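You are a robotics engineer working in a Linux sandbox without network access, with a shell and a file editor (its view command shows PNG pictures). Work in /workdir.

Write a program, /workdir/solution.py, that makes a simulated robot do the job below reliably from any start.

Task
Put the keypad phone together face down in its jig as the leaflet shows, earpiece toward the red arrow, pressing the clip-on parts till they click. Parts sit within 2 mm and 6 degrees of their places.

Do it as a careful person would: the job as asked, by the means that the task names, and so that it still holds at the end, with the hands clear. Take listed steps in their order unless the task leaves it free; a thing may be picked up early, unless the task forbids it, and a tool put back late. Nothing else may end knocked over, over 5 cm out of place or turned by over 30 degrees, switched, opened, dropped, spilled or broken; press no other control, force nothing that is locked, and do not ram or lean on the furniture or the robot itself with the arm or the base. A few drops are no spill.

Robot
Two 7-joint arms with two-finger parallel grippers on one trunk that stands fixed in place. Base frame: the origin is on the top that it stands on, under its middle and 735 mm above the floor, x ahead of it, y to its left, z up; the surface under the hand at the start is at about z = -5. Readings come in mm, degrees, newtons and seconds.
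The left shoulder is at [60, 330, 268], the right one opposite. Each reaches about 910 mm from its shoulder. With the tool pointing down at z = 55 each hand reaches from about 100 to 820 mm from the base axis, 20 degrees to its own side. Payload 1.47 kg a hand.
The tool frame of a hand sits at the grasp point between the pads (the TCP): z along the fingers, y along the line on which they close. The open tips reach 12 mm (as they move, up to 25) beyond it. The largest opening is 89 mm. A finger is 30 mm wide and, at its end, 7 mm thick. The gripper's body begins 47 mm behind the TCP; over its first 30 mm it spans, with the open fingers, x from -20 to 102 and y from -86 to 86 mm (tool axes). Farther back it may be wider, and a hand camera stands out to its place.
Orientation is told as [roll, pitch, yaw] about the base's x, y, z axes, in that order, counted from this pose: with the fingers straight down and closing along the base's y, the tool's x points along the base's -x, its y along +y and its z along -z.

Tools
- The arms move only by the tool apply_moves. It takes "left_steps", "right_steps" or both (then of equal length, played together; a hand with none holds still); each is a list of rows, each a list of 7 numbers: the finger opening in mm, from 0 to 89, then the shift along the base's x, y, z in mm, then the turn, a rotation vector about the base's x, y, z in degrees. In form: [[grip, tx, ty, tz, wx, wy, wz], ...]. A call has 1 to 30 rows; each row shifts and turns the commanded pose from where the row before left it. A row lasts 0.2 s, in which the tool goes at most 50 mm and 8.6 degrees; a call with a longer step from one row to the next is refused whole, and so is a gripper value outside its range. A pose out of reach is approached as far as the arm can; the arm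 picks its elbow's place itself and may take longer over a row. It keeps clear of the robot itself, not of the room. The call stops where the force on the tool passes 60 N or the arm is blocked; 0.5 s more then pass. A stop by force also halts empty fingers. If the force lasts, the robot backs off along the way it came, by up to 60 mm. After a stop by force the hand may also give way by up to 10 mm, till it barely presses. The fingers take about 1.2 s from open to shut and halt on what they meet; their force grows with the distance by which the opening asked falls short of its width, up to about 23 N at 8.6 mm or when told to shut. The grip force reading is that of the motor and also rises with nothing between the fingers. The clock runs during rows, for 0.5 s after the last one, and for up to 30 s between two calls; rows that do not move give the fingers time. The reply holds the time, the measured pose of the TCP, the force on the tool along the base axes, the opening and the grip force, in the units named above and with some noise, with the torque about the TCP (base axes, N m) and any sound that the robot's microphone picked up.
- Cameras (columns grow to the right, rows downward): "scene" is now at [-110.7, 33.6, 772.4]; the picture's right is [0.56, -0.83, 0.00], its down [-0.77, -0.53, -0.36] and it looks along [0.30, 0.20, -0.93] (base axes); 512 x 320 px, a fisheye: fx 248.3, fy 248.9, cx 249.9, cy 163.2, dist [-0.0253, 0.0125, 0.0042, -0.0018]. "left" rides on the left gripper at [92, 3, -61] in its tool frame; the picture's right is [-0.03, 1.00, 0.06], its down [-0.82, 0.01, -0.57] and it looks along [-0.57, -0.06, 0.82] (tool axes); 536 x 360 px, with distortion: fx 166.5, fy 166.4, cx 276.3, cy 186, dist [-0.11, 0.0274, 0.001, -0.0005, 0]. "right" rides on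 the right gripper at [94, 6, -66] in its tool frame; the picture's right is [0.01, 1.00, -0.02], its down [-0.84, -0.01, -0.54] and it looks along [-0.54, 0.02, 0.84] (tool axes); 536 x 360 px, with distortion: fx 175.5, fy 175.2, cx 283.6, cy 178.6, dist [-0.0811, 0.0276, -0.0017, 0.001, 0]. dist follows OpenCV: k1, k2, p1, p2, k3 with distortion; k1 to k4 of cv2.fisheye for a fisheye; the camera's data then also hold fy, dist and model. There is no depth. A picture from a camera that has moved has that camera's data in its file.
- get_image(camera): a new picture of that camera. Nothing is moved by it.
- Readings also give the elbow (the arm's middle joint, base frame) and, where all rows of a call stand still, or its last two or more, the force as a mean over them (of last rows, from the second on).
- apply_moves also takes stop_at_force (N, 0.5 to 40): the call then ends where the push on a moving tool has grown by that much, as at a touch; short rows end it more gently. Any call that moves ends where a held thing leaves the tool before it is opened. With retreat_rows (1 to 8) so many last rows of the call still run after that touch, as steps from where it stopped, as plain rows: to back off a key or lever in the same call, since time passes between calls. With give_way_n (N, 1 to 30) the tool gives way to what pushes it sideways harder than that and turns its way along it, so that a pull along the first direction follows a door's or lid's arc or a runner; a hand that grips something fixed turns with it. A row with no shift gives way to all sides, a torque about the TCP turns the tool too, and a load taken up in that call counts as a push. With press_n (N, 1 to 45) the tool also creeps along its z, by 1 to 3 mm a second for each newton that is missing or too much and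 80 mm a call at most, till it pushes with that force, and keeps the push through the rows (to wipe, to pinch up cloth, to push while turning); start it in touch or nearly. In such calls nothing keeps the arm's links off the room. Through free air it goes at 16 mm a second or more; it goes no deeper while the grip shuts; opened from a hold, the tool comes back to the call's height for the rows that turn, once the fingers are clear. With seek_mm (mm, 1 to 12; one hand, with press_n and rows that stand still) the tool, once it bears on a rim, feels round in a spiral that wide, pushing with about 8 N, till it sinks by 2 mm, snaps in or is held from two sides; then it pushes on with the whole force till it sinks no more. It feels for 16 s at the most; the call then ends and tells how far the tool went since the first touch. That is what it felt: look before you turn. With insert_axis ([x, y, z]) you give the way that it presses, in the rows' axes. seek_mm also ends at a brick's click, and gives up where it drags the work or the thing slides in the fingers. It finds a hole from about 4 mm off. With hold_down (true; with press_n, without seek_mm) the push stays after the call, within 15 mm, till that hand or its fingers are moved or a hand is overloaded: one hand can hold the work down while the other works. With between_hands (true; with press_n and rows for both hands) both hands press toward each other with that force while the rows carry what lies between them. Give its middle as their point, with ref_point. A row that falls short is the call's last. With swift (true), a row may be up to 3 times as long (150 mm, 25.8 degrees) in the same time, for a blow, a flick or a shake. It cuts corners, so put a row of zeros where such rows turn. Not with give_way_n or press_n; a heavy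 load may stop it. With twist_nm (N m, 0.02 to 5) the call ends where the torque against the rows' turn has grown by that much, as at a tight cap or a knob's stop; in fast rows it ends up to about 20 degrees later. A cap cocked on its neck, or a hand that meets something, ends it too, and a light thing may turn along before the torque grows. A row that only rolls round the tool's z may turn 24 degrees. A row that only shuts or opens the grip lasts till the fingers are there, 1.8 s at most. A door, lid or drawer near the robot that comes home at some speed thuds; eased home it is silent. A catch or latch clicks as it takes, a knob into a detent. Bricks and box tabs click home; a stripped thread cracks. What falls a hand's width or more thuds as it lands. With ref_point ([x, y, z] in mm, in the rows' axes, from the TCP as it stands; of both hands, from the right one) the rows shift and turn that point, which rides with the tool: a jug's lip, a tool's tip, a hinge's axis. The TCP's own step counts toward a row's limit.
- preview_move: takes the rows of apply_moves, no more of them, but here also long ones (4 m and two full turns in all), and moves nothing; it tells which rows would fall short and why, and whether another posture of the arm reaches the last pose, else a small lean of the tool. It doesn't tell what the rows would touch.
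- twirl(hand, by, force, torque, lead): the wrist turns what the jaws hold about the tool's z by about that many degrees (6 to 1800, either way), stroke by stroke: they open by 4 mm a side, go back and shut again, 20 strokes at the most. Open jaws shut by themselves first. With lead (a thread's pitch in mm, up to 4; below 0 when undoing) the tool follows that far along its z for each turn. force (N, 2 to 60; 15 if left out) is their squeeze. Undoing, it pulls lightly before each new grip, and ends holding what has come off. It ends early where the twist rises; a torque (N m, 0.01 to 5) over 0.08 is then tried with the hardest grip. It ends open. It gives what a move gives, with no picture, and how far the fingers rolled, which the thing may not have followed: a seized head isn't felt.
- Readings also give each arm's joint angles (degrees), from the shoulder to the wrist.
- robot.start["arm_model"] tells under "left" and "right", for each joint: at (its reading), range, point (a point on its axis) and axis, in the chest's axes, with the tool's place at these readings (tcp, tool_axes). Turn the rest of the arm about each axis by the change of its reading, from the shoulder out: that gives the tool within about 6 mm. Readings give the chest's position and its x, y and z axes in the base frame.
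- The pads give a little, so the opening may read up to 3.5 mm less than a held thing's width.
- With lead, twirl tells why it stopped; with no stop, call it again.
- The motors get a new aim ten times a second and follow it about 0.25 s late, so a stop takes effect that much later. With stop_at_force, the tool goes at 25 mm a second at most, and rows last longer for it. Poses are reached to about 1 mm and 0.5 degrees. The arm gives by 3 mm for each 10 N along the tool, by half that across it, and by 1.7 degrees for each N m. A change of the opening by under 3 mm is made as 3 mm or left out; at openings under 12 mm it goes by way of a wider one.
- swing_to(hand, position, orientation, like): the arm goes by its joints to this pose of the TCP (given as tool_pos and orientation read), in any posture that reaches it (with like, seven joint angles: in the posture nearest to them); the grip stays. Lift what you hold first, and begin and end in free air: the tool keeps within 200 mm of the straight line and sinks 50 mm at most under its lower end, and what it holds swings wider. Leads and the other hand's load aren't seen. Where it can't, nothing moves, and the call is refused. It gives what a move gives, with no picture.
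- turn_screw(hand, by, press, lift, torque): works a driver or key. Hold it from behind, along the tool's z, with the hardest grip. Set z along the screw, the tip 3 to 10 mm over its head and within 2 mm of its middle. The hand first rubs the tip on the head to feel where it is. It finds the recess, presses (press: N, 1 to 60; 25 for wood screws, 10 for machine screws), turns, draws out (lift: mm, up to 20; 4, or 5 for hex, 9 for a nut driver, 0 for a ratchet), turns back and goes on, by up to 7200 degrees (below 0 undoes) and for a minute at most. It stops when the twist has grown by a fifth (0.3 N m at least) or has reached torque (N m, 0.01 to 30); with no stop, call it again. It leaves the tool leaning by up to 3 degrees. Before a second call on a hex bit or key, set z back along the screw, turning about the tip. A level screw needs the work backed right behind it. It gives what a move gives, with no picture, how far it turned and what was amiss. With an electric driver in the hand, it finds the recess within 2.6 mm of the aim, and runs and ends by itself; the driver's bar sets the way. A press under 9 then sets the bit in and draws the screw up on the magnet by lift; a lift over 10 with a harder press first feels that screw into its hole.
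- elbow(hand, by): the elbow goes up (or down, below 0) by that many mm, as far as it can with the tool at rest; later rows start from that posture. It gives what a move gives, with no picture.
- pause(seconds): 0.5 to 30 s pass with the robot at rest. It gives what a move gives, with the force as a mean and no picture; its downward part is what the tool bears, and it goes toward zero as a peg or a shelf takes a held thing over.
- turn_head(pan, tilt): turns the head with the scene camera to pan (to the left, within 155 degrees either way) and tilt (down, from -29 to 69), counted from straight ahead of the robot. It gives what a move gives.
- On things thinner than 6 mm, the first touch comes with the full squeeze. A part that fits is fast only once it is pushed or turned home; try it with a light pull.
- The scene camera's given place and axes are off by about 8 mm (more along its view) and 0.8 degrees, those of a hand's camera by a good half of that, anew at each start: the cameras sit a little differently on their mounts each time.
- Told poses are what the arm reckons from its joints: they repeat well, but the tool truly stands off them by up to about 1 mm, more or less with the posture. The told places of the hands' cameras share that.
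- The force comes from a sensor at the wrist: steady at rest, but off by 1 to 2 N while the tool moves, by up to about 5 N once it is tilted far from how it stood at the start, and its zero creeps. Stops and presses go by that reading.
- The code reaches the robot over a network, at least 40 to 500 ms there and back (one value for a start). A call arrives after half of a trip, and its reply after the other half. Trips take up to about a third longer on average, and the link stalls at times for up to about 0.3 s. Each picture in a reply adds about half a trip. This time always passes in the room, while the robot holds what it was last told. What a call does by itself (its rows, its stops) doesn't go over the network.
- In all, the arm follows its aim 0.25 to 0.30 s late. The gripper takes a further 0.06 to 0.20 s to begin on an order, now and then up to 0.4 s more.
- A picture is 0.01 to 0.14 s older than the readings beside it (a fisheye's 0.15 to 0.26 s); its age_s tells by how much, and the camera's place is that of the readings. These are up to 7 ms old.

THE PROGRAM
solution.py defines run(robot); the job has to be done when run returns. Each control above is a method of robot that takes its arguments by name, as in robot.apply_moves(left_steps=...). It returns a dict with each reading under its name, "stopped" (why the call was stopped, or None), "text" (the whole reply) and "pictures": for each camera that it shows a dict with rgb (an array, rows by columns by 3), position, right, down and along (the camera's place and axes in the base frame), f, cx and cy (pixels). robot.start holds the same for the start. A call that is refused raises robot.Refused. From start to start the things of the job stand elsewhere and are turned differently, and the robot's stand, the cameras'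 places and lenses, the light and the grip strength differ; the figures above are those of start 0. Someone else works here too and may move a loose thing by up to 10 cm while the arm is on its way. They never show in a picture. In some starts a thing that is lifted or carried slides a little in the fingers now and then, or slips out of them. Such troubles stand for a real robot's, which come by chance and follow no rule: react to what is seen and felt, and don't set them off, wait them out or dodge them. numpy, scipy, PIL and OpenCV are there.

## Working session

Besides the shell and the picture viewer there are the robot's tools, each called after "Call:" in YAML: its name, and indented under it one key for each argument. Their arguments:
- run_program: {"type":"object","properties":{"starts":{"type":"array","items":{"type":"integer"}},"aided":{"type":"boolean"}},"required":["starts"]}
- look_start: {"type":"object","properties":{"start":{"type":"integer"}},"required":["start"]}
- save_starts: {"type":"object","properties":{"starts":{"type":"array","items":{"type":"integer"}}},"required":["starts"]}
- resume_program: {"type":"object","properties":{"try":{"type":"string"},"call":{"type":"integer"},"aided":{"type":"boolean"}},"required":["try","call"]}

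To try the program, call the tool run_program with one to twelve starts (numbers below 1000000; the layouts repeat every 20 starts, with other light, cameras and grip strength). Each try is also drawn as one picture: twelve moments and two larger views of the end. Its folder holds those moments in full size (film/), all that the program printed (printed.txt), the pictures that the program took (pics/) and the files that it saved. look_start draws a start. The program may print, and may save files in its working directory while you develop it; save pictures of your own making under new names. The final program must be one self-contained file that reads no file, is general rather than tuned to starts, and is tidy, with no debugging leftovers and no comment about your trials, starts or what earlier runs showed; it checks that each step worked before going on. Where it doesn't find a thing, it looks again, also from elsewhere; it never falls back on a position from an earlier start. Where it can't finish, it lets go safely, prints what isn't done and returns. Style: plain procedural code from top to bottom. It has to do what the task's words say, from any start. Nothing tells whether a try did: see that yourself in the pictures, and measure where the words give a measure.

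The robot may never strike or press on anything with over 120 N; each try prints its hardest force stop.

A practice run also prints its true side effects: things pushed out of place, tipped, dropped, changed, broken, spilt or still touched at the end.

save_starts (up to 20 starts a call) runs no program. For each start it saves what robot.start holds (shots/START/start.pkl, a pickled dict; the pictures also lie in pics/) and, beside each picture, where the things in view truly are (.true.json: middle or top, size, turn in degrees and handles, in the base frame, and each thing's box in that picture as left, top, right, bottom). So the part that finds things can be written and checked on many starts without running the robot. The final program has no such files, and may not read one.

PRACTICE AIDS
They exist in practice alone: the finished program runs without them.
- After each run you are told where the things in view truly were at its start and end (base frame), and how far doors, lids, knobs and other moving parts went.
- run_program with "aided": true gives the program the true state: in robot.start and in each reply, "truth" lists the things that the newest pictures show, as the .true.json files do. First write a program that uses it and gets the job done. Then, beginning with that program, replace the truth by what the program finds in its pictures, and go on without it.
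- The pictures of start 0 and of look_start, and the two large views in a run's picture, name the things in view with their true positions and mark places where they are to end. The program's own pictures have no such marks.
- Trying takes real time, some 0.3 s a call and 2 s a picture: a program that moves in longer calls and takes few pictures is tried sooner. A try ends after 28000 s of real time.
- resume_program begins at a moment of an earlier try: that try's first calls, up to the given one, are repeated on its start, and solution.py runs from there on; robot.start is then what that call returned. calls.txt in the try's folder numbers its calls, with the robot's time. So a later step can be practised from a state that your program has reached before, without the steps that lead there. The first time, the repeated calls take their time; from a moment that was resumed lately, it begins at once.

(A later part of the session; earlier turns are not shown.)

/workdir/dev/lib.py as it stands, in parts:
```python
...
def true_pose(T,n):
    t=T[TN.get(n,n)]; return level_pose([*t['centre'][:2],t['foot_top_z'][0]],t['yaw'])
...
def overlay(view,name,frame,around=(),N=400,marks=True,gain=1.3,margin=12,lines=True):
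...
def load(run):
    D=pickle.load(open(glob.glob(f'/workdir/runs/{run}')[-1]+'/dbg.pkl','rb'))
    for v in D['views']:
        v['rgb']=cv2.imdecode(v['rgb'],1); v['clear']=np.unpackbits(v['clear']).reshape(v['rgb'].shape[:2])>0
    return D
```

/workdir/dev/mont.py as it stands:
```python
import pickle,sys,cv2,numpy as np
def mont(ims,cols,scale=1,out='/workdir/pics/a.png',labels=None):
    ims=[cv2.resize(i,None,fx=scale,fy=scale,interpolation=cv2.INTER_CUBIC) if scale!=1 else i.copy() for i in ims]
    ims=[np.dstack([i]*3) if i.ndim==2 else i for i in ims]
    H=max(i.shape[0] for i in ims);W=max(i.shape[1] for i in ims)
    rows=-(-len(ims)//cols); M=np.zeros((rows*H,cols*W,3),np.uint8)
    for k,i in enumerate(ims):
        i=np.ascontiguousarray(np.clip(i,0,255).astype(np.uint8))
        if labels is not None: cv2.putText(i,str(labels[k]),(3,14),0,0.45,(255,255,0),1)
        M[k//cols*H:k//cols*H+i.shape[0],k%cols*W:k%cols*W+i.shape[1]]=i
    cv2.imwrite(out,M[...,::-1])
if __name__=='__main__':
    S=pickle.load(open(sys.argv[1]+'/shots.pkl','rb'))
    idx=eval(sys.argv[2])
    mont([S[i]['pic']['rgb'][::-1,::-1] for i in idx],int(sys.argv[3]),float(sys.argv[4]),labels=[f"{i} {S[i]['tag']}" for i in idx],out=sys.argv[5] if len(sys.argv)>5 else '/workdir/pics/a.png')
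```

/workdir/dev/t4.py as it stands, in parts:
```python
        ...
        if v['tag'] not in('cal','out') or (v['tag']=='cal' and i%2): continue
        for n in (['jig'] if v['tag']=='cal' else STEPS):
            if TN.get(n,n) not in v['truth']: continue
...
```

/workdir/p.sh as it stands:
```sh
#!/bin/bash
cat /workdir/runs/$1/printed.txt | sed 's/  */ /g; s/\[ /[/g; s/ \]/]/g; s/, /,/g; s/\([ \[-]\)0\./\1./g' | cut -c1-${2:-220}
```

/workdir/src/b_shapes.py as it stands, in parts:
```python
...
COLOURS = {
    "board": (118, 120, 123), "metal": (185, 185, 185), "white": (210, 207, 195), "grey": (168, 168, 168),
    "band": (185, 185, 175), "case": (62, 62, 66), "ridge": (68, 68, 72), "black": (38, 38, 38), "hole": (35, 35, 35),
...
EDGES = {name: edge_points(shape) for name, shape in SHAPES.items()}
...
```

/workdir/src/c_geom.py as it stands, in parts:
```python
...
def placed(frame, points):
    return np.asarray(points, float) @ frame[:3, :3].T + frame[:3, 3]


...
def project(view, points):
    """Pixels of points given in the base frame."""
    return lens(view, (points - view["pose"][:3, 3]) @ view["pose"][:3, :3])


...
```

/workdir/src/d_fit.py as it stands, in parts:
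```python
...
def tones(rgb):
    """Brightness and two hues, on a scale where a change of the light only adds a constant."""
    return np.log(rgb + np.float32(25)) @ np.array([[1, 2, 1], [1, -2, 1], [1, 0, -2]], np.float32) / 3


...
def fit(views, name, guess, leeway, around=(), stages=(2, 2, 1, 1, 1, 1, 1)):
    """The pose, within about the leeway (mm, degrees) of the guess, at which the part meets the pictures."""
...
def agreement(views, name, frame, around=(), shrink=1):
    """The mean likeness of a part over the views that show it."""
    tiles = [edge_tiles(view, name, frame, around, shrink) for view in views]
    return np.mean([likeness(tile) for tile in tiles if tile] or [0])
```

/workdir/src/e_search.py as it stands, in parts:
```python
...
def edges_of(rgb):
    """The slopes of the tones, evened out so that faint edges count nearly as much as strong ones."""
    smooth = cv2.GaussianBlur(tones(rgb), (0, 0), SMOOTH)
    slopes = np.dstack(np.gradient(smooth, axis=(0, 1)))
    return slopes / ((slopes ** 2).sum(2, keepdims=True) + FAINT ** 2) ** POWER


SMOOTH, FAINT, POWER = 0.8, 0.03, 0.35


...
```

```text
                                                                                                                                                                                                                                                                                                                                                                                                                                                                                                                                                                                                                                                                                                                                                                                                                                                                                                                                                                                                                                                                                                                                                                                                                                                                                                        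                                                                                                                                                                                                                                                                                                                                                                                                                                                                                                                                                                                                                                                                                                                                                                                                                                                                                                                                                                                                                                                                                                                                                                                                                                                                   real 192 cpu 31 views 28

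start 24: the program ran to its end; ended at 110 s after 64 calls; force stops 0; side effects: none; picture: runs/013_start24/film.png
truly, at the start (base frame, mm): front shell middle [275.0, 137.0, 21.0], turned 96.0 degrees; display middle [226.0, 223.0, 19.0], turned -93.0 degrees; keypad middle [301.0, 227.0, 19.0], turned -82.0 degrees; round menu key middle [223.0, 294.0, 19.0], turned -87.0 degrees; green call key middle [278.0, 297.0, 19.0], turned -87.0 degrees; red call key middle [333.0, 299.0, 19.0], turned -87.0 degrees; earpiece middle [364.0, 232.0, 18.0], turned 103.0 degrees; green circuit board middle [279.0, -86.0, 17.0], turned 78.0 degrees; camera middle [398.0, -81.0, 19.0], turned 111.0 degrees; ringer speaker middle [415.0, -146.0, 18.0], turned -113.0 degrees; rear frame middle [284.0, -179.0, 22.0], turned -97.0 degrees; small battery middle [412.0, -239.0, 19.0], turned 177.0 degrees; orange back cover middle [292.0, -271.0, 20.0], turned 92.0 degrees; keypad phone leaflet middle [589.0, 36.0, 129.0], turned -89.0 degrees; phone jig middle [315.0, 23.0, 17.0], turned -87.0 degrees; keypad phone parts board middle [320.0, 23.0, 11.0], turned -87.0 degrees
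truly, at the end (base frame, mm): front shell middle [275.0, 137.0, 21.0], turned 96.0 degrees; display middle [226.0, 223.0, 19.0], turned -93.0 degrees; keypad middle [301.0, 227.0, 19.0], turned -82.0 degrees; round menu key middle [223.0, 294.0, 19.0], turned -87.0 degrees; green call key middle [278.0, 297.0, 19.0], turned -87.0 degrees; red call key middle [333.0, 299.0, 19.0], turned -87.0 degrees; earpiece middle [364.0, 232.0, 18.0], turned 103.0 degrees; green circuit board middle [279.0, -86.0, 17.0], turned 78.0 degrees; camera middle [398.0, -81.0, 19.0], turned 111.0 degrees; ringer speaker middle [415.0, -146.0, 18.0], turned -113.0 degrees; rear frame middle [284.0, -179.0, 22.0], turned -97.0 degrees; small battery middle [412.0, -239.0, 19.0], turned 177.0 degrees; orange back cover middle [292.0, -271.0, 20.0], turned 92.0 degrees; phone jig middle [315.0, 23.0, 17.0], turned -87.0 degrees; keypad phone parts board middle [320.0, 23.0, 11.0], turned -87.0 degrees; keypad phone leaflet middle [589.0, 36.0, 129.0], turned -89.0 degrees
                                                                                                                                                                                                                                                                                                                                                                                                                                                                                                                                                                                                                                                                                                                                                                                                                                                                                                                                                                                                                                                                                                                                                                                                                                                                                                                                                                                 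                                                                                                                                                                                                                                                                                                                                                                                                                                                                                                                                                                                                                                                                                                                                                                                                                                                                                                                                                                                                                                                                                                                                                                                          real 179 cpu 30 views 22

start 25: the program ran to its end; ended at 106 s after 64 calls; force stops 0; side effects: none; picture: runs/013_start25/film.png
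truly, at the start (base frame, mm): front shell middle [266.0, 106.0, 21.0], turned -84.0 degrees; display middle [214.0, 209.0, 19.0], turned -94.0 degrees; keypad middle [289.0, 211.0, 19.0], turned -83.0 degrees; round menu key middle [212.0, 280.0, 19.0], turned -88.0 degrees; green call key middle [267.0, 282.0, 19.0], turned -88.0 degrees; red call key middle [322.0, 283.0, 19.0], turned -88.0 degrees; earpiece middle [351.0, 213.0, 18.0], turned 98.0 degrees; green circuit board middle [262.0, -109.0, 18.0], turned -101.0 degrees; camera middle [383.0, -95.0, 19.0], turned -88.0 degrees; ringer speaker middle [395.0, -162.0, 18.0], turned -49.0 degrees; rear frame middle [265.0, -193.0, 22.0], turned 92.0 degrees; small battery middle [401.0, -249.0, 19.0], turned -4.0 degrees; orange back cover middle [268.0, -281.0, 20.0], turned 92.0 degrees; keypad phone leaflet middle [570.0, 8.0, 129.0], turned -88.0 degrees; phone jig middle [300.0, 8.0, 17.0], turned -88.0 degrees; keypad phone parts board middle [305.0, 8.0, 11.0], turned -88.0 degrees
truly, at the end (base frame, mm): front shell middle [266.0, 106.0, 21.0], turned -84.0 degrees; display middle [214.0, 209.0, 19.0], turned -94.0 degrees; keypad middle [289.0, 211.0, 19.0], turned -83.0 degrees; round menu key middle [212.0, 280.0, 19.0], turned -88.0 degrees; green call key middle [267.0, 282.0, 19.0], turned -88.0 degrees; red call key middle [322.0, 283.0, 19.0], turned -88.0 degrees; earpiece middle [351.0, 213.0, 18.0], turned 98.0 degrees; green circuit board middle [262.0, -109.0, 18.0], turned -101.0 degrees; camera middle [383.0, -95.0, 19.0], turned -88.0 degrees; ringer speaker middle [395.0, -162.0, 18.0], turned -49.0 degrees; rear frame middle [265.0, -193.0, 22.0], turned 92.0 degrees;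 small battery middle [401.0, -249.0, 19.0], turned -4.0 degrees; orange back cover middle [268.0, -281.0, 20.0], turned 92.0 degrees; phone jig middle [300.0, 8.0, 17.0], turned -88.0 degrees; keypad phone parts board middle [305.0, 8.0, 11.0], turned -88.0 degrees; keypad phone leaflet middle [570.0, 8.0, 129.0], turned -88.0 degrees
                                                                                                                                                                                                                                                                                                                                                                                                                                                                                                                                                                                                                                                                                                                                                                                                                                                                                                                                                                                                                                                                                                                                                                                                                                                                                                                                                                                                                                                                                                                                                                                                                                                                                                                                                                                                                                                                                                                                                                                                                                                                                                                                              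                                                                                                                                                                                                                                                                                                                                                                                                                             real 163 cpu 29 views 22

start 26: the program ran to its end; ended at 95 s after 63 calls; force stops 0; side effects: none; picture: runs/013_start26/film.png
truly, at the start (base frame, mm): front shell middle [264.0, 106.0, 12.0], turned 96.0 degrees; display middle [220.0, 196.0, 10.0], turned 20.0 degrees; keypad middle [299.0, 190.0, 10.0], turned -80.0 degrees; round menu key middle [218.0, 255.0, 10.0], turned -85.0 degrees; green call key middle [273.0, 259.0, 10.0], turned -85.0 degrees; red call key middle [328.0, 264.0, 10.0], turned -85.0 degrees; earpiece middle [365.0, 197.0, 9.0], turned -97.0 degrees; green circuit board middle [289.0, -128.0, 8.0], turned -81.0 degrees; camera middle [410.0, -110.0, 10.0], turned -85.0 degrees; ringer speaker middle [424.0, -175.0, 9.0], turned -74.0 degrees; rear frame middle [298.0, -215.0, 13.0], turned -99.0 degrees; small battery middle [437.0, -266.0, 10.0], turned 29.0 degrees; orange back cover middle [306.0, -303.0, 11.0], turned 95.0 degrees; keypad phone leaflet middle [599.0, -10.0, 116.0], turned -87.0 degrees; phone jig middle [321.0, -12.0, 8.0], turned -85.0 degrees; keypad phone parts board middle [326.0, -12.0, 2.0], turned -85.0 degrees
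truly, at the end (base frame, mm): front shell middle [264.0, 106.0, 12.0], turned 96.0 degrees; display middle [220.0, 196.0, 10.0], turned 20.0 degrees; keypad middle [299.0, 190.0, 10.0], turned -80.0 degrees; round menu key middle [218.0, 255.0, 10.0], turned -85.0 degrees; green call key middle [273.0, 259.0, 10.0], turned -85.0 degrees; red call key middle [328.0, 264.0, 10.0], turned -85.0 degrees; earpiece middle [365.0, 197.0, 9.0], turned -97.0 degrees; green circuit board middle [289.0, -128.0, 8.0], turned -81.0 degrees; camera middle [410.0, -110.0, 10.0], turned -85.0 degrees; ringer speaker middle [424.0, -175.0, 9.0], turned -74.0 degrees; rear frame middle [298.0, -215.0, 13.0], turned -99.0 degrees; small battery middle [437.0, -266.0, 10.0], turned 29.0 degrees; orange back cover middle [306.0, -303.0, 11.0], turned 95.0 degrees; phone jig middle [321.0, -12.0, 8.0], turned -85.0 degrees; keypad phone parts board middle [326.0, -12.0, 2.0], turned -85.0 degrees; keypad phone leaflet middle [599.0, -10.0, 116.0], turned -87.0 degrees
                                                                                                                                                                                                                                                                                                                                                                                                                                                                                                                                                                                                                                                                                                                                                                                                                                                                                                                                                                                                                                                                                                                                                                                                                                                                                                                                                                                   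                                                                                                                                                                                                                                                                                                                                                                                                                                                                                                                                                                                                                                                                                                                                                                                                                                                                                                                                                                                                                                                                                                                                                                                        real 114 cpu 25 views 22

start 27: the program ran to its end; ended at 120 s after 64 calls; force stops 0; side effects: none; picture: runs/013_start27/film.png
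truly, at the start (base frame, mm): front shell middle [261.0, 136.0, 17.0], turned 86.0 degrees; display middle [215.0, 213.0, 15.0], turned -98.0 degrees; keypad middle [290.0, 211.0, 15.0], turned -87.0 degrees; round menu key middle [217.0, 284.0, 15.0], turned -92.0 degrees; green call key middle [272.0, 283.0, 15.0], turned -92.0 degrees; red call key middle [327.0, 281.0, 15.0], turned -92.0 degrees; earpiece middle [355.0, 211.0, 14.0], turned 99.0 degrees; green circuit board middle [248.0, -100.0, 13.0], turned 69.0 degrees; camera middle [362.0, -100.0, 14.0], turned 87.0 degrees; ringer speaker middle [370.0, -176.0, 14.0], turned -102.0 degrees; rear frame middle [252.0, -188.0, 18.0], turned 90.0 degrees; small battery middle [366.0, -258.0, 14.0], turned -34.0 degrees; orange back cover middle [248.0, -279.0, 16.0], turned 85.0 degrees; keypad phone leaflet middle [561.0, -2.0, 119.0], turned -92.0 degrees; phone jig middle [288.0, 7.0, 13.0], turned -92.0 degrees; keypad phone parts board middle [293.0, 7.0, 7.0], turned -92.0 degrees
truly, at the end (base frame, mm): front shell middle [261.0, 136.0, 17.0], turned 86.0 degrees; display middle [215.0, 213.0, 15.0], turned -98.0 degrees; keypad middle [290.0, 211.0, 15.0], turned -87.0 degrees; round menu key middle [217.0, 284.0, 15.0], turned -92.0 degrees; green call key middle [272.0, 283.0, 15.0], turned -92.0 degrees; red call key middle [327.0, 281.0, 15.0], turned -92.0 degrees; earpiece middle [355.0, 211.0, 14.0], turned 99.0 degrees; green circuit board middle [248.0, -100.0, 13.0], turned 69.0 degrees; camera middle [362.0, -100.0, 14.0], turned 87.0 degrees; ringer speaker middle [370.0, -176.0, 14.0], turned -102.0 degrees; rear frame middle [252.0, -188.0, 18.0], turned 90.0 degrees; small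 battery middle [366.0, -258.0, 14.0], turned -34.0 degrees; orange back cover middle [248.0, -279.0, 16.0], turned 85.0 degrees; phone jig middle [288.0, 7.0, 13.0], turned -92.0 degrees; keypad phone parts board middle [293.0, 7.0, 7.0], turned -92.0 degrees; keypad phone leaflet middle [561.0, -2.0, 119.0], turned -92.0 degrees
                                                                                                                                                                                                                                                                                                                                                                                                                                                                                                                                                                                                                                                                                                                                                                                                                                                                                                                                                                                                                                                                                                                                                                                                                                                                                                                                                                                                                                                                                                                                                                                                                                                                                                                                                                                                                                                                                                                                                                                                                                                                                                                                                   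                                                                                                                                                                                                                                                                                                                                                                                                                        real 191 cpu 31 views 22

start 36: the program ran to its end; ended at 122 s after 63 calls; force stops 0; side effects: none; picture: runs/013_start36/film.png
truly, at the start (base frame, mm): front shell middle [277.0, 105.0, 12.0], turned -93.0 degrees; display middle [225.0, 227.0, 10.0], turned -179.0 degrees; keypad middle [304.0, 208.0, 10.0], turned -87.0 degrees; round menu key middle [231.0, 282.0, 10.0], turned -92.0 degrees; green call key middle [286.0, 280.0, 10.0], turned -92.0 degrees; red call key middle [341.0, 278.0, 10.0], turned -92.0 degrees; earpiece middle [368.0, 203.0, 9.0], turned 87.0 degrees; green circuit board middle [255.0, -103.0, 9.0], turned 88.0 degrees; camera middle [375.0, -102.0, 10.0], turned 109.0 degrees; ringer speaker middle [380.0, -173.0, 9.0], turned -86.0 degrees; rear frame middle [250.0, -282.0, 13.0], turned 89.0 degrees; small battery middle [376.0, -260.0, 10.0], turned 161.0 degrees; orange back cover middle [275.0, -199.0, 11.0], turned 90.0 degrees; keypad phone leaflet middle [574.0, -6.0, 116.0], turned -92.0 degrees; phone jig middle [301.0, 4.0, 8.0], turned -92.0 degrees; keypad phone parts board middle [306.0, 4.0, 2.0], turned -92.0 degrees
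truly, at the end (base frame, mm): front shell middle [277.0, 105.0, 12.0], turned -93.0 degrees; display middle [226.0, 227.0, 10.0], turned -179.0 degrees; keypad middle [304.0, 208.0, 10.0], turned -87.0 degrees; round menu key middle [231.0, 282.0, 10.0], turned -92.0 degrees; green call key middle [286.0, 280.0, 10.0], turned -92.0 degrees; red call key middle [341.0, 278.0, 10.0], turned -92.0 degrees; earpiece middle [368.0, 203.0, 9.0], turned 87.0 degrees; green circuit board middle [255.0, -103.0, 9.0], turned 88.0 degrees; camera middle [375.0, -102.0, 10.0], turned 109.0 degrees; ringer speaker middle [380.0, -173.0, 9.0], turned -86.0 degrees; rear frame middle [250.0, -282.0, 13.0], turned 89.0 degrees; small battery middle [376.0, -260.0, 10.0], turned 161.0 degrees; orange back cover middle [275.0, -199.0, 11.0], turned 90.0 degrees; phone jig middle [301.0, 4.0, 8.0], turned -92.0 degrees; keypad phone parts board middle [306.0, 4.0, 2.0], turned -92.0 degrees; keypad phone leaflet middle [574.0, -6.0, 116.0], turned -92.0 degrees
                                                                                                                                                                                                                                                                                                                                                                                                                                                                                                                                                                                                                                                                                                                                                                                                                                                                                                                                                                                                                                                                                                                                                                                                                                                                                                                                                                                       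                                                                                                                                                                                                                                                                                                                                                                                                                                                                                                                                                                                                                                                                                                                                                                                                                                                                                                                                                                                                                                                                                                                                                                                    real 188 cpu 30 views 22

start 38: the program ran to its end; ended at 146 s after 77 calls; force stops 0; side effects: none; picture: runs/013_start38/film.png
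truly, at the start (base frame, mm): front shell middle [350.0, 62.0, 13.0], turned 90.0 degrees; display middle [293.0, 158.0, 11.0], turned -98.0 degrees; keypad middle [368.0, 155.0, 11.0], turned -87.0 degrees; round menu key middle [295.0, 229.0, 11.0], turned -92.0 degrees; green call key middle [350.0, 227.0, 11.0], turned -92.0 degrees; red call key middle [405.0, 225.0, 11.0], turned -92.0 degrees; earpiece middle [430.0, 154.0, 10.0], turned 73.0 degrees; green circuit board middle [322.0, -164.0, 9.0], turned -88.0 degrees; camera middle [443.0, -156.0, 10.0], turned -92.0 degrees; ringer speaker middle [448.0, -227.0, 10.0], turned 59.0 degrees; rear frame middle [330.0, -158.0, 15.0], turned 95.0 degrees; small battery middle [452.0, -311.0, 10.0], turned -175.0 degrees; orange back cover middle [312.0, -331.0, 12.0], turned 88.0 degrees; phone jig middle [366.0, -49.0, 9.0], turned -92.0 degrees; keypad phone parts board middle [371.0, -49.0, 3.0], turned -92.0 degrees; keypad phone leaflet middle [640.0, -57.0, 115.0], turned -92.0 degrees
truly, at the end (base frame, mm): front shell middle [350.0, 62.0, 13.0], turned 90.0 degrees; display middle [293.0, 158.0, 11.0], turned -98.0 degrees; keypad middle [368.0, 155.0, 11.0], turned -87.0 degrees; round menu key middle [295.0, 229.0, 11.0], turned -92.0 degrees; green call key middle [350.0, 227.0, 11.0], turned -92.0 degrees; red call key middle [405.0, 225.0, 11.0], turned -92.0 degrees; earpiece middle [430.0, 154.0, 10.0], turned 73.0 degrees; green circuit board middle [322.0, -164.0, 9.0], turned -88.0 degrees; camera middle [443.0, -156.0, 10.0], turned -92.0 degrees; ringer speaker middle [448.0, -227.0, 10.0], turned 59.0 degrees; rear frame middle [330.0, -158.0, 15.0], turned 95.0 degrees; small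 battery middle [452.0, -311.0, 10.0], turned -175.0 degrees; orange back cover middle [312.0, -331.0, 12.0], turned 88.0 degrees; phone jig middle [366.0, -49.0, 9.0], turned -92.0 degrees; keypad phone parts board middle [371.0, -49.0, 3.0], turned -92.0 degrees; keypad phone leaflet middle [640.0, -57.0, 115.0], turned -92.0 degrees
                                                                                                                                                                                                                                                                                                                                                                                                                                                                                                                                                                                                                                                                                                                                                                                                                                                                                                                                                                                                                                                                                                                                                                                                                                                                                                                                                                                                                                                                                                                                                                                                                                                                                                                                                                                                                                                                                                                                                                                                                                                                                                                                              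                                                                                                                                                                                                                                                                                                                                                                                                                             real 202 cpu 33 views 28

start 29: the program ran to its end; ended at 108 s after 64 calls; force stops 0; side effects: none; picture: runs/013_start29/film.png
truly, at the start (base frame, mm): front shell middle [327.0, 120.0, 16.0], turned -91.0 degrees; display middle [272.0, 230.0, 14.0], turned -99.0 degrees; keypad middle [347.0, 225.0, 14.0], turned -88.0 degrees; round menu key middle [276.0, 301.0, 14.0], turned -93.0 degrees; green call key middle [331.0, 297.0, 14.0], turned -93.0 degrees; red call key middle [386.0, 294.0, 14.0], turned -93.0 degrees; earpiece middle [414.0, 221.0, 13.0], turned -130.0 degrees; green circuit board middle [294.0, -85.0, 12.0], turned 105.0 degrees; camera middle [413.0, -88.0, 13.0], turned -93.0 degrees; ringer speaker middle [415.0, -159.0, 13.0], turned 69.0 degrees; rear frame middle [288.0, -176.0, 17.0], turned 87.0 degrees; small battery middle [411.0, -246.0, 13.0], turned -170.0 degrees; orange back cover middle [292.0, -263.0, 15.0], turned 89.0 degrees; keypad phone leaflet middle [607.0, 7.0, 123.0], turned -93.0 degrees; phone jig middle [340.0, 21.0, 12.0], turned -93.0 degrees; keypad phone parts board middle [345.0, 21.0, 6.0], turned -93.0 degrees
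truly, at the end (base frame, mm): front shell middle [327.0, 120.0, 16.0], turned -91.0 degrees; display middle [272.0, 230.0, 14.0], turned -99.0 degrees; keypad middle [347.0, 225.0, 14.0], turned -88.0 degrees; round menu key middle [276.0, 301.0, 14.0], turned -93.0 degrees; green call key middle [331.0, 297.0, 14.0], turned -93.0 degrees; red call key middle [386.0, 294.0, 14.0], turned -93.0 degrees; earpiece middle [414.0, 221.0, 13.0], turned -130.0 degrees; green circuit board middle [294.0, -85.0, 12.0], turned 105.0 degrees; camera middle [413.0, -88.0, 13.0], turned -93.0 degrees; ringer speaker middle [415.0, -159.0, 13.0], turned 69.0 degrees; rear frame middle [288.0, -176.0, 17.0], turned 87.0 degrees; small battery middle [411.0, -246.0, 13.0], turned -170.0 degrees; orange back cover middle [292.0, -263.0, 15.0], turned 89.0 degrees; phone jig middle [340.0, 21.0, 12.0], turned -93.0 degrees; keypad phone parts board middle [345.0, 21.0, 6.0], turned -93.0 degrees; keypad phone leaflet middle [607.0, 7.0, 123.0], turned -93.0 degrees
                                                                                                                                                                                                                                                                                                                                                                                                                                                                                                                                                                                                                                                                                                                                                                                                                                                                                                                                                                                                                                                                                                                                                                                                                                                                                                                                                                                  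                                                                                                                                                                                                                                                                                                                                                                                                                                                                                                                                                                                                                                                                                                                                                                                                                                                                                                                                                                                                                                                                                                                                                                                         real 165 cpu 29 views 22
```

```bash
cd /workdir && for s in 20 22 23 24 25 26 27 29 36 38; do echo "-- $s"; ./p.sh 013_start$s 330 | grep -v "per view\|real\|^$" | sed 's/find_jig \[[^]]*\]/fj/; s/calibrated \([a-z]\)[a-z]* \[[^]]*\]/\1/; s/^\[[^]]*\] //' | grep -v '^fj' ; done; (python3 dev/t4.py '013_start2[0-4]' > /tmp/o1 &  python3 dev/t4.py '013_start2[5-9],013_start3*' > /tmp/o2; wait; cat /tmp/o1 /tmp/o2)
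```

```text
-- 20
cal .79 [-2.1 -.6 2. .4 .2 .]
cal .75 [.9 -3.6 2. .4 .2 .]
r f 174 blur .4 jig [.2 .4 . .4 . .] floor 3.5
l f 173 blur .6 jig [.4 .2 .3 .1 . .] floor 3.8
survey front s .92,red cal .96,green c .97,round m .97,keypad .94,display .85,earpiec .96,circuit .87,ringer .98,camera .99,rear fr .92,battery .97,back co .90,
-- 22
r f 161 blur .4 jig [.4 -.2 .6 .5 . .] floor .1
l f 166 blur .8 jig [.3 -.1 .5 .5 . .] floor .0
survey front s .76,red cal .92,green c .96,round m .66 [124.2 -398.2 1.2 68. .4 .],keypad .95,display .87,earpiec .97,circuit .89,ringer .97,camera .97,rear fr .94,battery .97,back co .94,
-- 23
r f 179 blur .4 jig [.8 -.8 1. -.7 . .] floor 4.5
l f 180 blur .4 jig [.2 -.2 .5 -.1 . .] floor 4.0
survey front s .72,red cal .98,green c .93,round m .95,keypad .95,display .95,earpiec .95,circuit .90,ringer .97,camera .99,rear fr .94,battery .97,back co .94,
-- 24
r f 191 blur .4 jig [.5 -.3 .2 -.9 . .] floor 7.7
l f 151 blur .4 jig [-.2 . .1 -.5 . .] floor 7.6
survey front s .96,red cal .98,green c .96,round m .95,keypad .95,display .95,earpiec .93,circuit .92,ringer .98,camera .98,rear fr .93,battery .97,back co .92,
-- 25
r f 166 blur .4 jig [-.3 -.3 .4 -.5 . .] floor 7.9
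l f 180 blur .4 jig [.2 .1 .5 -.2 . .] floor 8.0
survey front s .78,red cal .93,green c .89,round m .95,keypad .93,display .95,earpiec .96,circuit .88,ringer .97,camera .96,rear fr .95,battery .97,back co .93,
-- 26
r f 181 blur .4 jig [-.6 -1.5 -.7 -.3 . .] floor -2.2
l f 166 blur .4 jig [.1 -.7 .4 .1 . .] floor -1.1
survey front s .82,red cal .96,green c .94,round m .87,keypad .93,display .92,earpiec .94,circuit .91,ringer .98,camera .98,rear fr .92,battery .97,back co .93,
-- 27
r f 180 blur .4 jig [.2 -.4 . -.2 . .] floor 3.5
l f 246 blur .6 jig [-.3 -.1 -.5 .3 . .] floor 3.0
survey front s .78,red cal .97,green c .94,round m .97,keypad .97,display .88,earpiec .95,circuit .81,ringer .98,camera .98,rear fr .94,battery .97,back co .91,
-- 29
cal .75 [-2.6 .5 1.6 -.3 .2 .]
r f 157 blur .4 jig [-.2 -.1 -.1 -.3 . .] floor 2.4
cal .78 [-2.6 5. -5.4 -.5 .4 .]
l f 180 blur .6 jig [-.4 .2 -.4 -.2 . .] floor 2.1
survey front s .79,red cal .97,green c .92,round m .79,keypad .94,display .96,earpiec .92,circuit .93,ringer .95,camera .96,rear fr .95,battery .98,back co .89,
-- 36
r f 165 blur .4 jig [-.6 1. .2 -.2 . .] floor -1.3
cal .8 [.5 3.8 13.8 -.6 .6 .]
l f 277 blur 1.0 jig [. .1 .8 -.2 . .] floor -.7
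survey front s .72,red cal .98,green c .95,round m .89,keypad .96,display .96,earpiec .97,circuit .92,ringer .97,camera .97,rear fr .91,battery .97,back co .90,
-- 38
cal .77 [1.1 -2.7 -2.6 .2 .6 .]
r f 180 blur .4 jig [.3 -.3 -.5 . . .] floor -1.0
cal .78 [-4.2 -2.7 2.9 .3 .4 .]
l f 158 blur .8 jig [.4 .4 -.1 . . .] floor -.6
survey front s .76,red cal .93,green c .92,round m .83,keypad .93,display .96,earpiec .97,circuit .35 [15.6 229.4 3. 177.8 1. .],ringer .98,camera .97,rear fr .89,battery .97,back co .93,
jig          n 23 top 0.91 miss 0.00 true [0.42 0.6 ] false [0.46 0.54]
circuit boar n 11 top 1.00 miss 0.00 true [0.64 0.79] false [0.47 0.51]
ringer speak n 12 top 1.00 miss 0.00 true [0.77 0.81] false [0.6  0.67]
camera       n 12 top 1.00 miss 0.00 true [0.73 0.77] false [0.64 0.66]
rear frame   n 10 top 1.00 miss 0.00 true [0.71 0.81] false [0.55 0.58]
battery      n 9 top 1.00 miss 0.00 true [0.83 0.84] false [0.66 0.69]
back cover   n 6 top 1.00 miss 0.00 true [0.85 0.88] false [0.55 0.56]
front shell  n 12 top 1.00 miss 0.00 true [0.69 0.79] false [0.7  0.78]
keypad       n 15 top 1.00 miss 0.00 true [0.72 0.74] false [0.62 0.65]
earpiece     n 14 top 1.00 miss 0.00 true [0.76 0.77] false [0.64 0.68]
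red call key n 12 top 1.00 miss 0.00 true [0.86 0.88] false [0.71 0.76]
green call k n 12 top 1.00 miss 0.00 true [0.82 0.87] false [0.51 0.54]
round menu k n 12 top 0.50 miss 0.33 true [0.   0.58] false [0.51 0.53]
display      n 12 top 1.00 miss 0.00 true [0.65 0.73] false [0.53 0.58]
ALL 0.9534883720930233 time 38.25709891319275
jig          n 37 top 0.95 miss 0.00 true [0.43 0.63] false [0.47 0.56]
circuit boar n 14 top 0.93 miss 0.00 true [0.39 0.6 ] false [0.41 0.52]
ringer speak n 17 top 1.00 miss 0.00 true [0.79 0.82] false [0.56 0.63]
camera       n 14 top 1.00 miss 0.00 true [0.76 0.77] false [0.62 0.65]
rear frame   n 12 top 0.92 miss 0.08 true [0.49 0.72] false [0.56 0.62]
battery      n 14 top 1.00 miss 0.00 true [0.84 0.87] false [0.67 0.7 ]
back cover   n 10 top 1.00 miss 0.00 true [0.77 0.85] false [0.54 0.55]
front shell  n 12 top 1.00 miss 0.00 true [0.76 0.8 ] false [0.53 0.74]
keypad       n 18 top 1.00 miss 0.00 true [0.67 0.72] false [0.61 0.65]
earpiece     n 18 top 1.00 miss 0.00 true [0.7  0.76] false [0.62 0.7 ]
red call key n 14 top 1.00 miss 0.00 true [0.85 0.89] false [0.72 0.74]
green call k n 14 top 1.00 miss 0.00 true [0.81 0.86] false [0.53 0.56]
round menu k n 13 top 0.77 miss 0.00 true [0.48 0.55] false [0.49 0.54]
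display      n 13 top 1.00 miss 0.00 true [0.75 0.78] false [0.58 0.61]
ALL 0.9681818181818181 time 52.45347738265991
```

```bash
cd /workdir && python3 -c "
exec(open('dev/lib.py').read())
ims=[]
for s in (20,22,23,26,29,38):
    D=load('013_start%d'%s); C=pickle.loads(D['states'][0][2])
    for n in ('round menu key','front shell'):
        T=true_pose(D['truth'],n)
        vs=[v for v in D['views'] if v['tag']=='out']
        def q(v):
            px=project(v,placed(T,EDGES[n])).round().astype(int); ok=(px>=0).all(1)&(px<v['clear'].shape[::-1]).all(1)
            return ok.all() and v['clear'][px[:,1],px[:,0]].mean()*np.ptp(px,axis=0).prod()
        vs=sorted(vs,key=q)[::-1]
        for v in vs[:2 if n[0]=='r' else 1]:
            F=fit([v],n,T,(2,2,.1,.1,.1,2)); print(s,n,round(agreement([v],n,F),2))
            ims.append(overlay(v,n,F,N=230,lines=False,gain=1))
mont(ims,6)
" | paste - - -
```

```text
20 round menu key 0.97	20 round menu key 0.89	20 front shell 0.91
22 round menu key 0.88	22 round menu key 0.82	22 front shell 0.77
23 round menu key 0.96	23 round menu key 0.96	23 front shell 0.64
26 round menu key 0.88	26 round menu key 0.77	26 front shell 0.81
29 round menu key 0.8	29 round menu key 0.72	29 front shell 0.78
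38 round menu key 0.88	38 round menu key 0.83	38 front shell 0.74
```

View /workdir/pics/a.png

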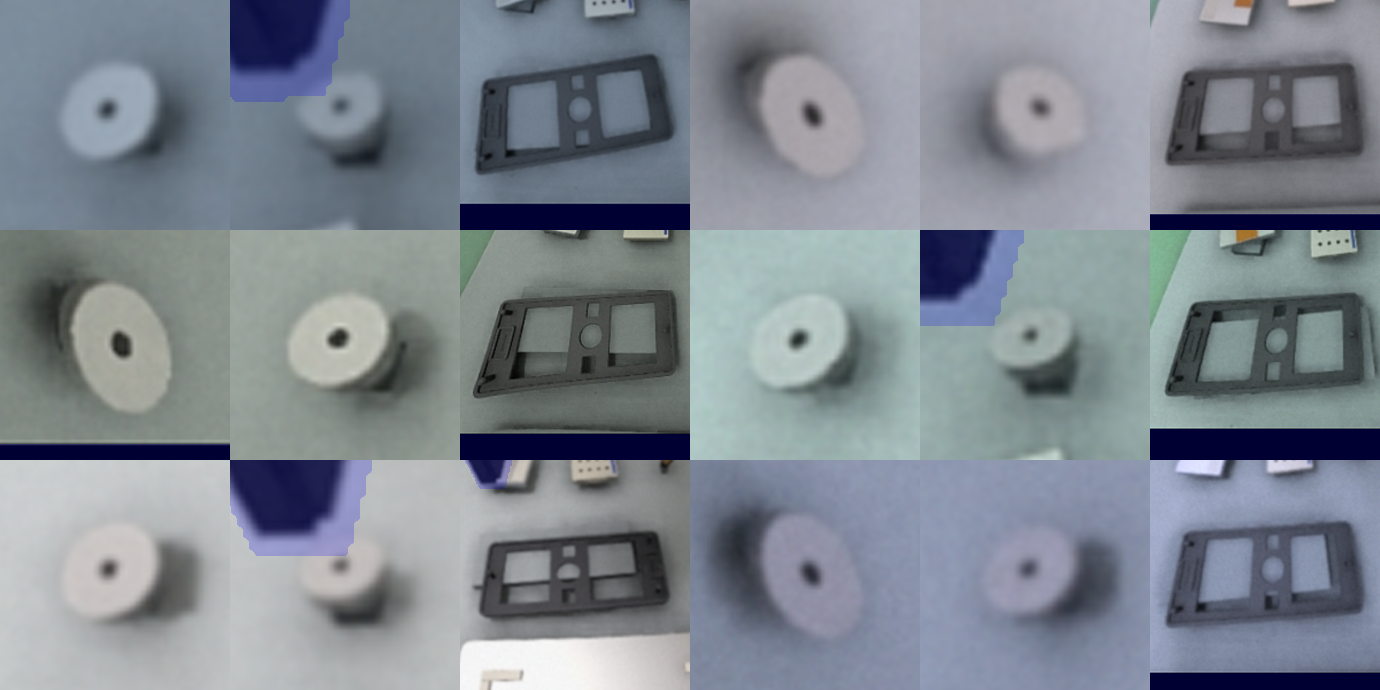

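```bash
cd /workdir && sed -i 's/"grey": (168, 168, 168)/"grey": (148, 148, 148)/' src/b_shapes.py && sed -i "s/for n in (\['jig'\] if v\['tag'\]=='cal' else STEPS):/for n in (['jig'] if v['tag']=='cal' else globals().get('NAMES',STEPS)):/" dev/t4.py && N="NAMES=['round menu key','circuit board','front shell']" && for o in "POWER=0.35;FAINT=0.03" "POWER=0.5;FAINT=0.03" "POWER=0.5;FAINT=0.02" "POWER=0.42;FAINT=0.015"; do echo "$o"; done | xargs -P2 -I{} sh -c "python3 dev/t4.py '013*' \"$N\" '{}' | sed 's/^/{} /' "
```

```text
POWER=0.5;FAINT=0.03 jig          n 60 top 0.78 miss 0.07 true [0.34 0.53] false [0.45 0.51]
POWER=0.5;FAINT=0.03 circuit boar n 25 top 0.96 miss 0.00 true [0.4  0.67] false [0.46 0.5 ]
POWER=0.5;FAINT=0.03 front shell  n 24 top 1.00 miss 0.00 true [0.7  0.78] false [0.68 0.76]
POWER=0.5;FAINT=0.03 round menu k n 25 top 0.84 miss 0.08 true [0.46 0.59] false [0.45 0.49]
POWER=0.5;FAINT=0.03 ALL 0.8656716417910447 time 57.48645305633545
POWER=0.35;FAINT=0.03 jig          n 60 top 0.93 miss 0.00 true [0.42 0.61] false [0.47 0.55]
POWER=0.35;FAINT=0.03 circuit boar n 25 top 0.96 miss 0.00 true [0.4  0.69] false [0.46 0.52]
POWER=0.35;FAINT=0.03 front shell  n 24 top 1.00 miss 0.00 true [0.73 0.79] false [0.68 0.77]
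POWER=0.35;FAINT=0.03 round menu k n 25 top 0.88 miss 0.04 true [0.47 0.58] false [0.45 0.48]
POWER=0.35;FAINT=0.03 ALL 0.9402985074626866 time 58.39404559135437
POWER=0.5;FAINT=0.02 jig          n 60 top 0.67 miss 0.15 true [0.   0.48] false [0.42 0.48]
POWER=0.5;FAINT=0.02 circuit boar n 25 top 0.96 miss 0.04 true [0.4  0.66] false [0.45 0.5 ]
POWER=0.5;FAINT=0.02 front shell  n 24 top 1.00 miss 0.00 true [0.69 0.77] false [0.68 0.75]
POWER=0.5;FAINT=0.02 round menu k n 25 top 0.76 miss 0.08 true [0.43 0.57] false [0.45 0.48]
POWER=0.5;FAINT=0.02 ALL 0.7985074626865671 time 55.02119421958923
POWER=0.42;FAINT=0.015 jig          n 60 top 0.77 miss 0.07 true [0.33 0.51] false [0.44 0.49]
POWER=0.42;FAINT=0.015 circuit boar n 25 top 0.96 miss 0.04 true [0.41 0.68] false [0.46 0.51]
POWER=0.42;FAINT=0.015 front shell  n 24 top 1.00 miss 0.00 true [0.71 0.79] false [0.69 0.77]
POWER=0.42;FAINT=0.015 round menu k n 25 top 0.76 miss 0.08 true [0.44 0.57] false [0.45 0.49]
POWER=0.42;FAINT=0.015 ALL 0.8432835820895522 time 57.32657504081726
```

```bash
cd /workdir && N="NAMES=['round menu key','circuit board']" && for o in "POWER=0.25;FAINT=0.03" "POWER=0.5;FAINT=0.08" "POWER=0.35;FAINT=0.05;SMOOTH=0.5" "POWER=0.3;FAINT=0.03;SMOOTH=0.5"; do echo "$o"; done | xargs -P2 -I{} sh -c "python3 dev/t4.py '013*' \"$N\" '{}' | sed 's/^/{} /' | grep -v ALL"
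```

```text
POWER=0.5;FAINT=0.08 jig          n 60 top 0.97 miss 0.00 true [0.44 0.65] false [0.49 0.57]
POWER=0.5;FAINT=0.08 circuit boar n 25 top 0.96 miss 0.00 true [0.4  0.69] false [0.46 0.52]
POWER=0.5;FAINT=0.08 round menu k n 25 top 0.88 miss 0.04 true [0.46 0.57] false [0.44 0.48]
POWER=0.25;FAINT=0.03 jig          n 60 top 0.98 miss 0.00 true [0.46 0.65] false [0.48 0.57]
POWER=0.25;FAINT=0.03 circuit boar n 25 top 0.96 miss 0.00 true [0.38 0.71] false [0.44 0.51]
POWER=0.25;FAINT=0.03 round menu k n 25 top 0.88 miss 0.04 true [0.44 0.57] false [0.44 0.48]
POWER=0.35;FAINT=0.05;SMOOTH=0.5 jig          n 60 top 0.95 miss 0.00 true [0.4 0.6] false [0.43 0.52]
POWER=0.35;FAINT=0.05;SMOOTH=0.5 circuit boar n 25 top 0.96 miss 0.00 true [0.34 0.67] false [0.44 0.48]
POWER=0.35;FAINT=0.05;SMOOTH=0.5 round menu k n 25 top 0.92 miss 0.04 true [0.48 0.59] false [0.4  0.43]
POWER=0.3;FAINT=0.03;SMOOTH=0.5 jig          n 60 top 0.95 miss 0.00 true [0.39 0.59] false [0.42 0.51]
POWER=0.3;FAINT=0.03;SMOOTH=0.5 circuit boar n 25 top 0.96 miss 0.00 true [0.34 0.67] false [0.43 0.48]
POWER=0.3;FAINT=0.03;SMOOTH=0.5 round menu k n 25 top 0.92 miss 0.04 true [0.47 0.59] false [0.4  0.42]
```

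```bash
cd /workdir && python3 - <<'EOF'
s=open('src/e_search.py').read()
s=s.replace('''    smooth = cv2.GaussianBlur(tones(rgb), (0, 0), SMOOTH)
    slopes = np.dstack(np.gradient(smooth, axis=(0, 1)))
    return slopes / ((slopes ** 2).sum(2, keepdims=True) + FAINT ** 2) ** POWER


SMOOTH, FAINT, POWER = 0.8, 0.03, 0.35
''','''    slopes = np.dstack(np.gradient(cv2.GaussianBlur(tones(rgb), (0, 0), 0.6), axis=(0, 1)))
    return slopes / ((slopes ** 2).sum(2, keepdims=True) + 0.001) ** 0.25
''').replace("evened out so that faint edges count nearly as much as strong ones","evened out so that strong edges don't drown faint ones")
open('src/e_search.py','w').write(s)
EOF
python3 -c "
exec(open('dev/lib.py').read())
D=load('012_start21'); ims=[]
for i in (31,34,38):
    v=D['views'][i]; S=v['scene']
    ims+=[overlay(v,'jig',S[0][1],S[1:],N=600,lines=False,gain=1.2,margin=5)[80:520],overlay(v,'jig',S[0][1],S[1:],N=600,gain=1.2,margin=5)[80:520]]
mont(ims,2)
"
```

```text
(no output)
```

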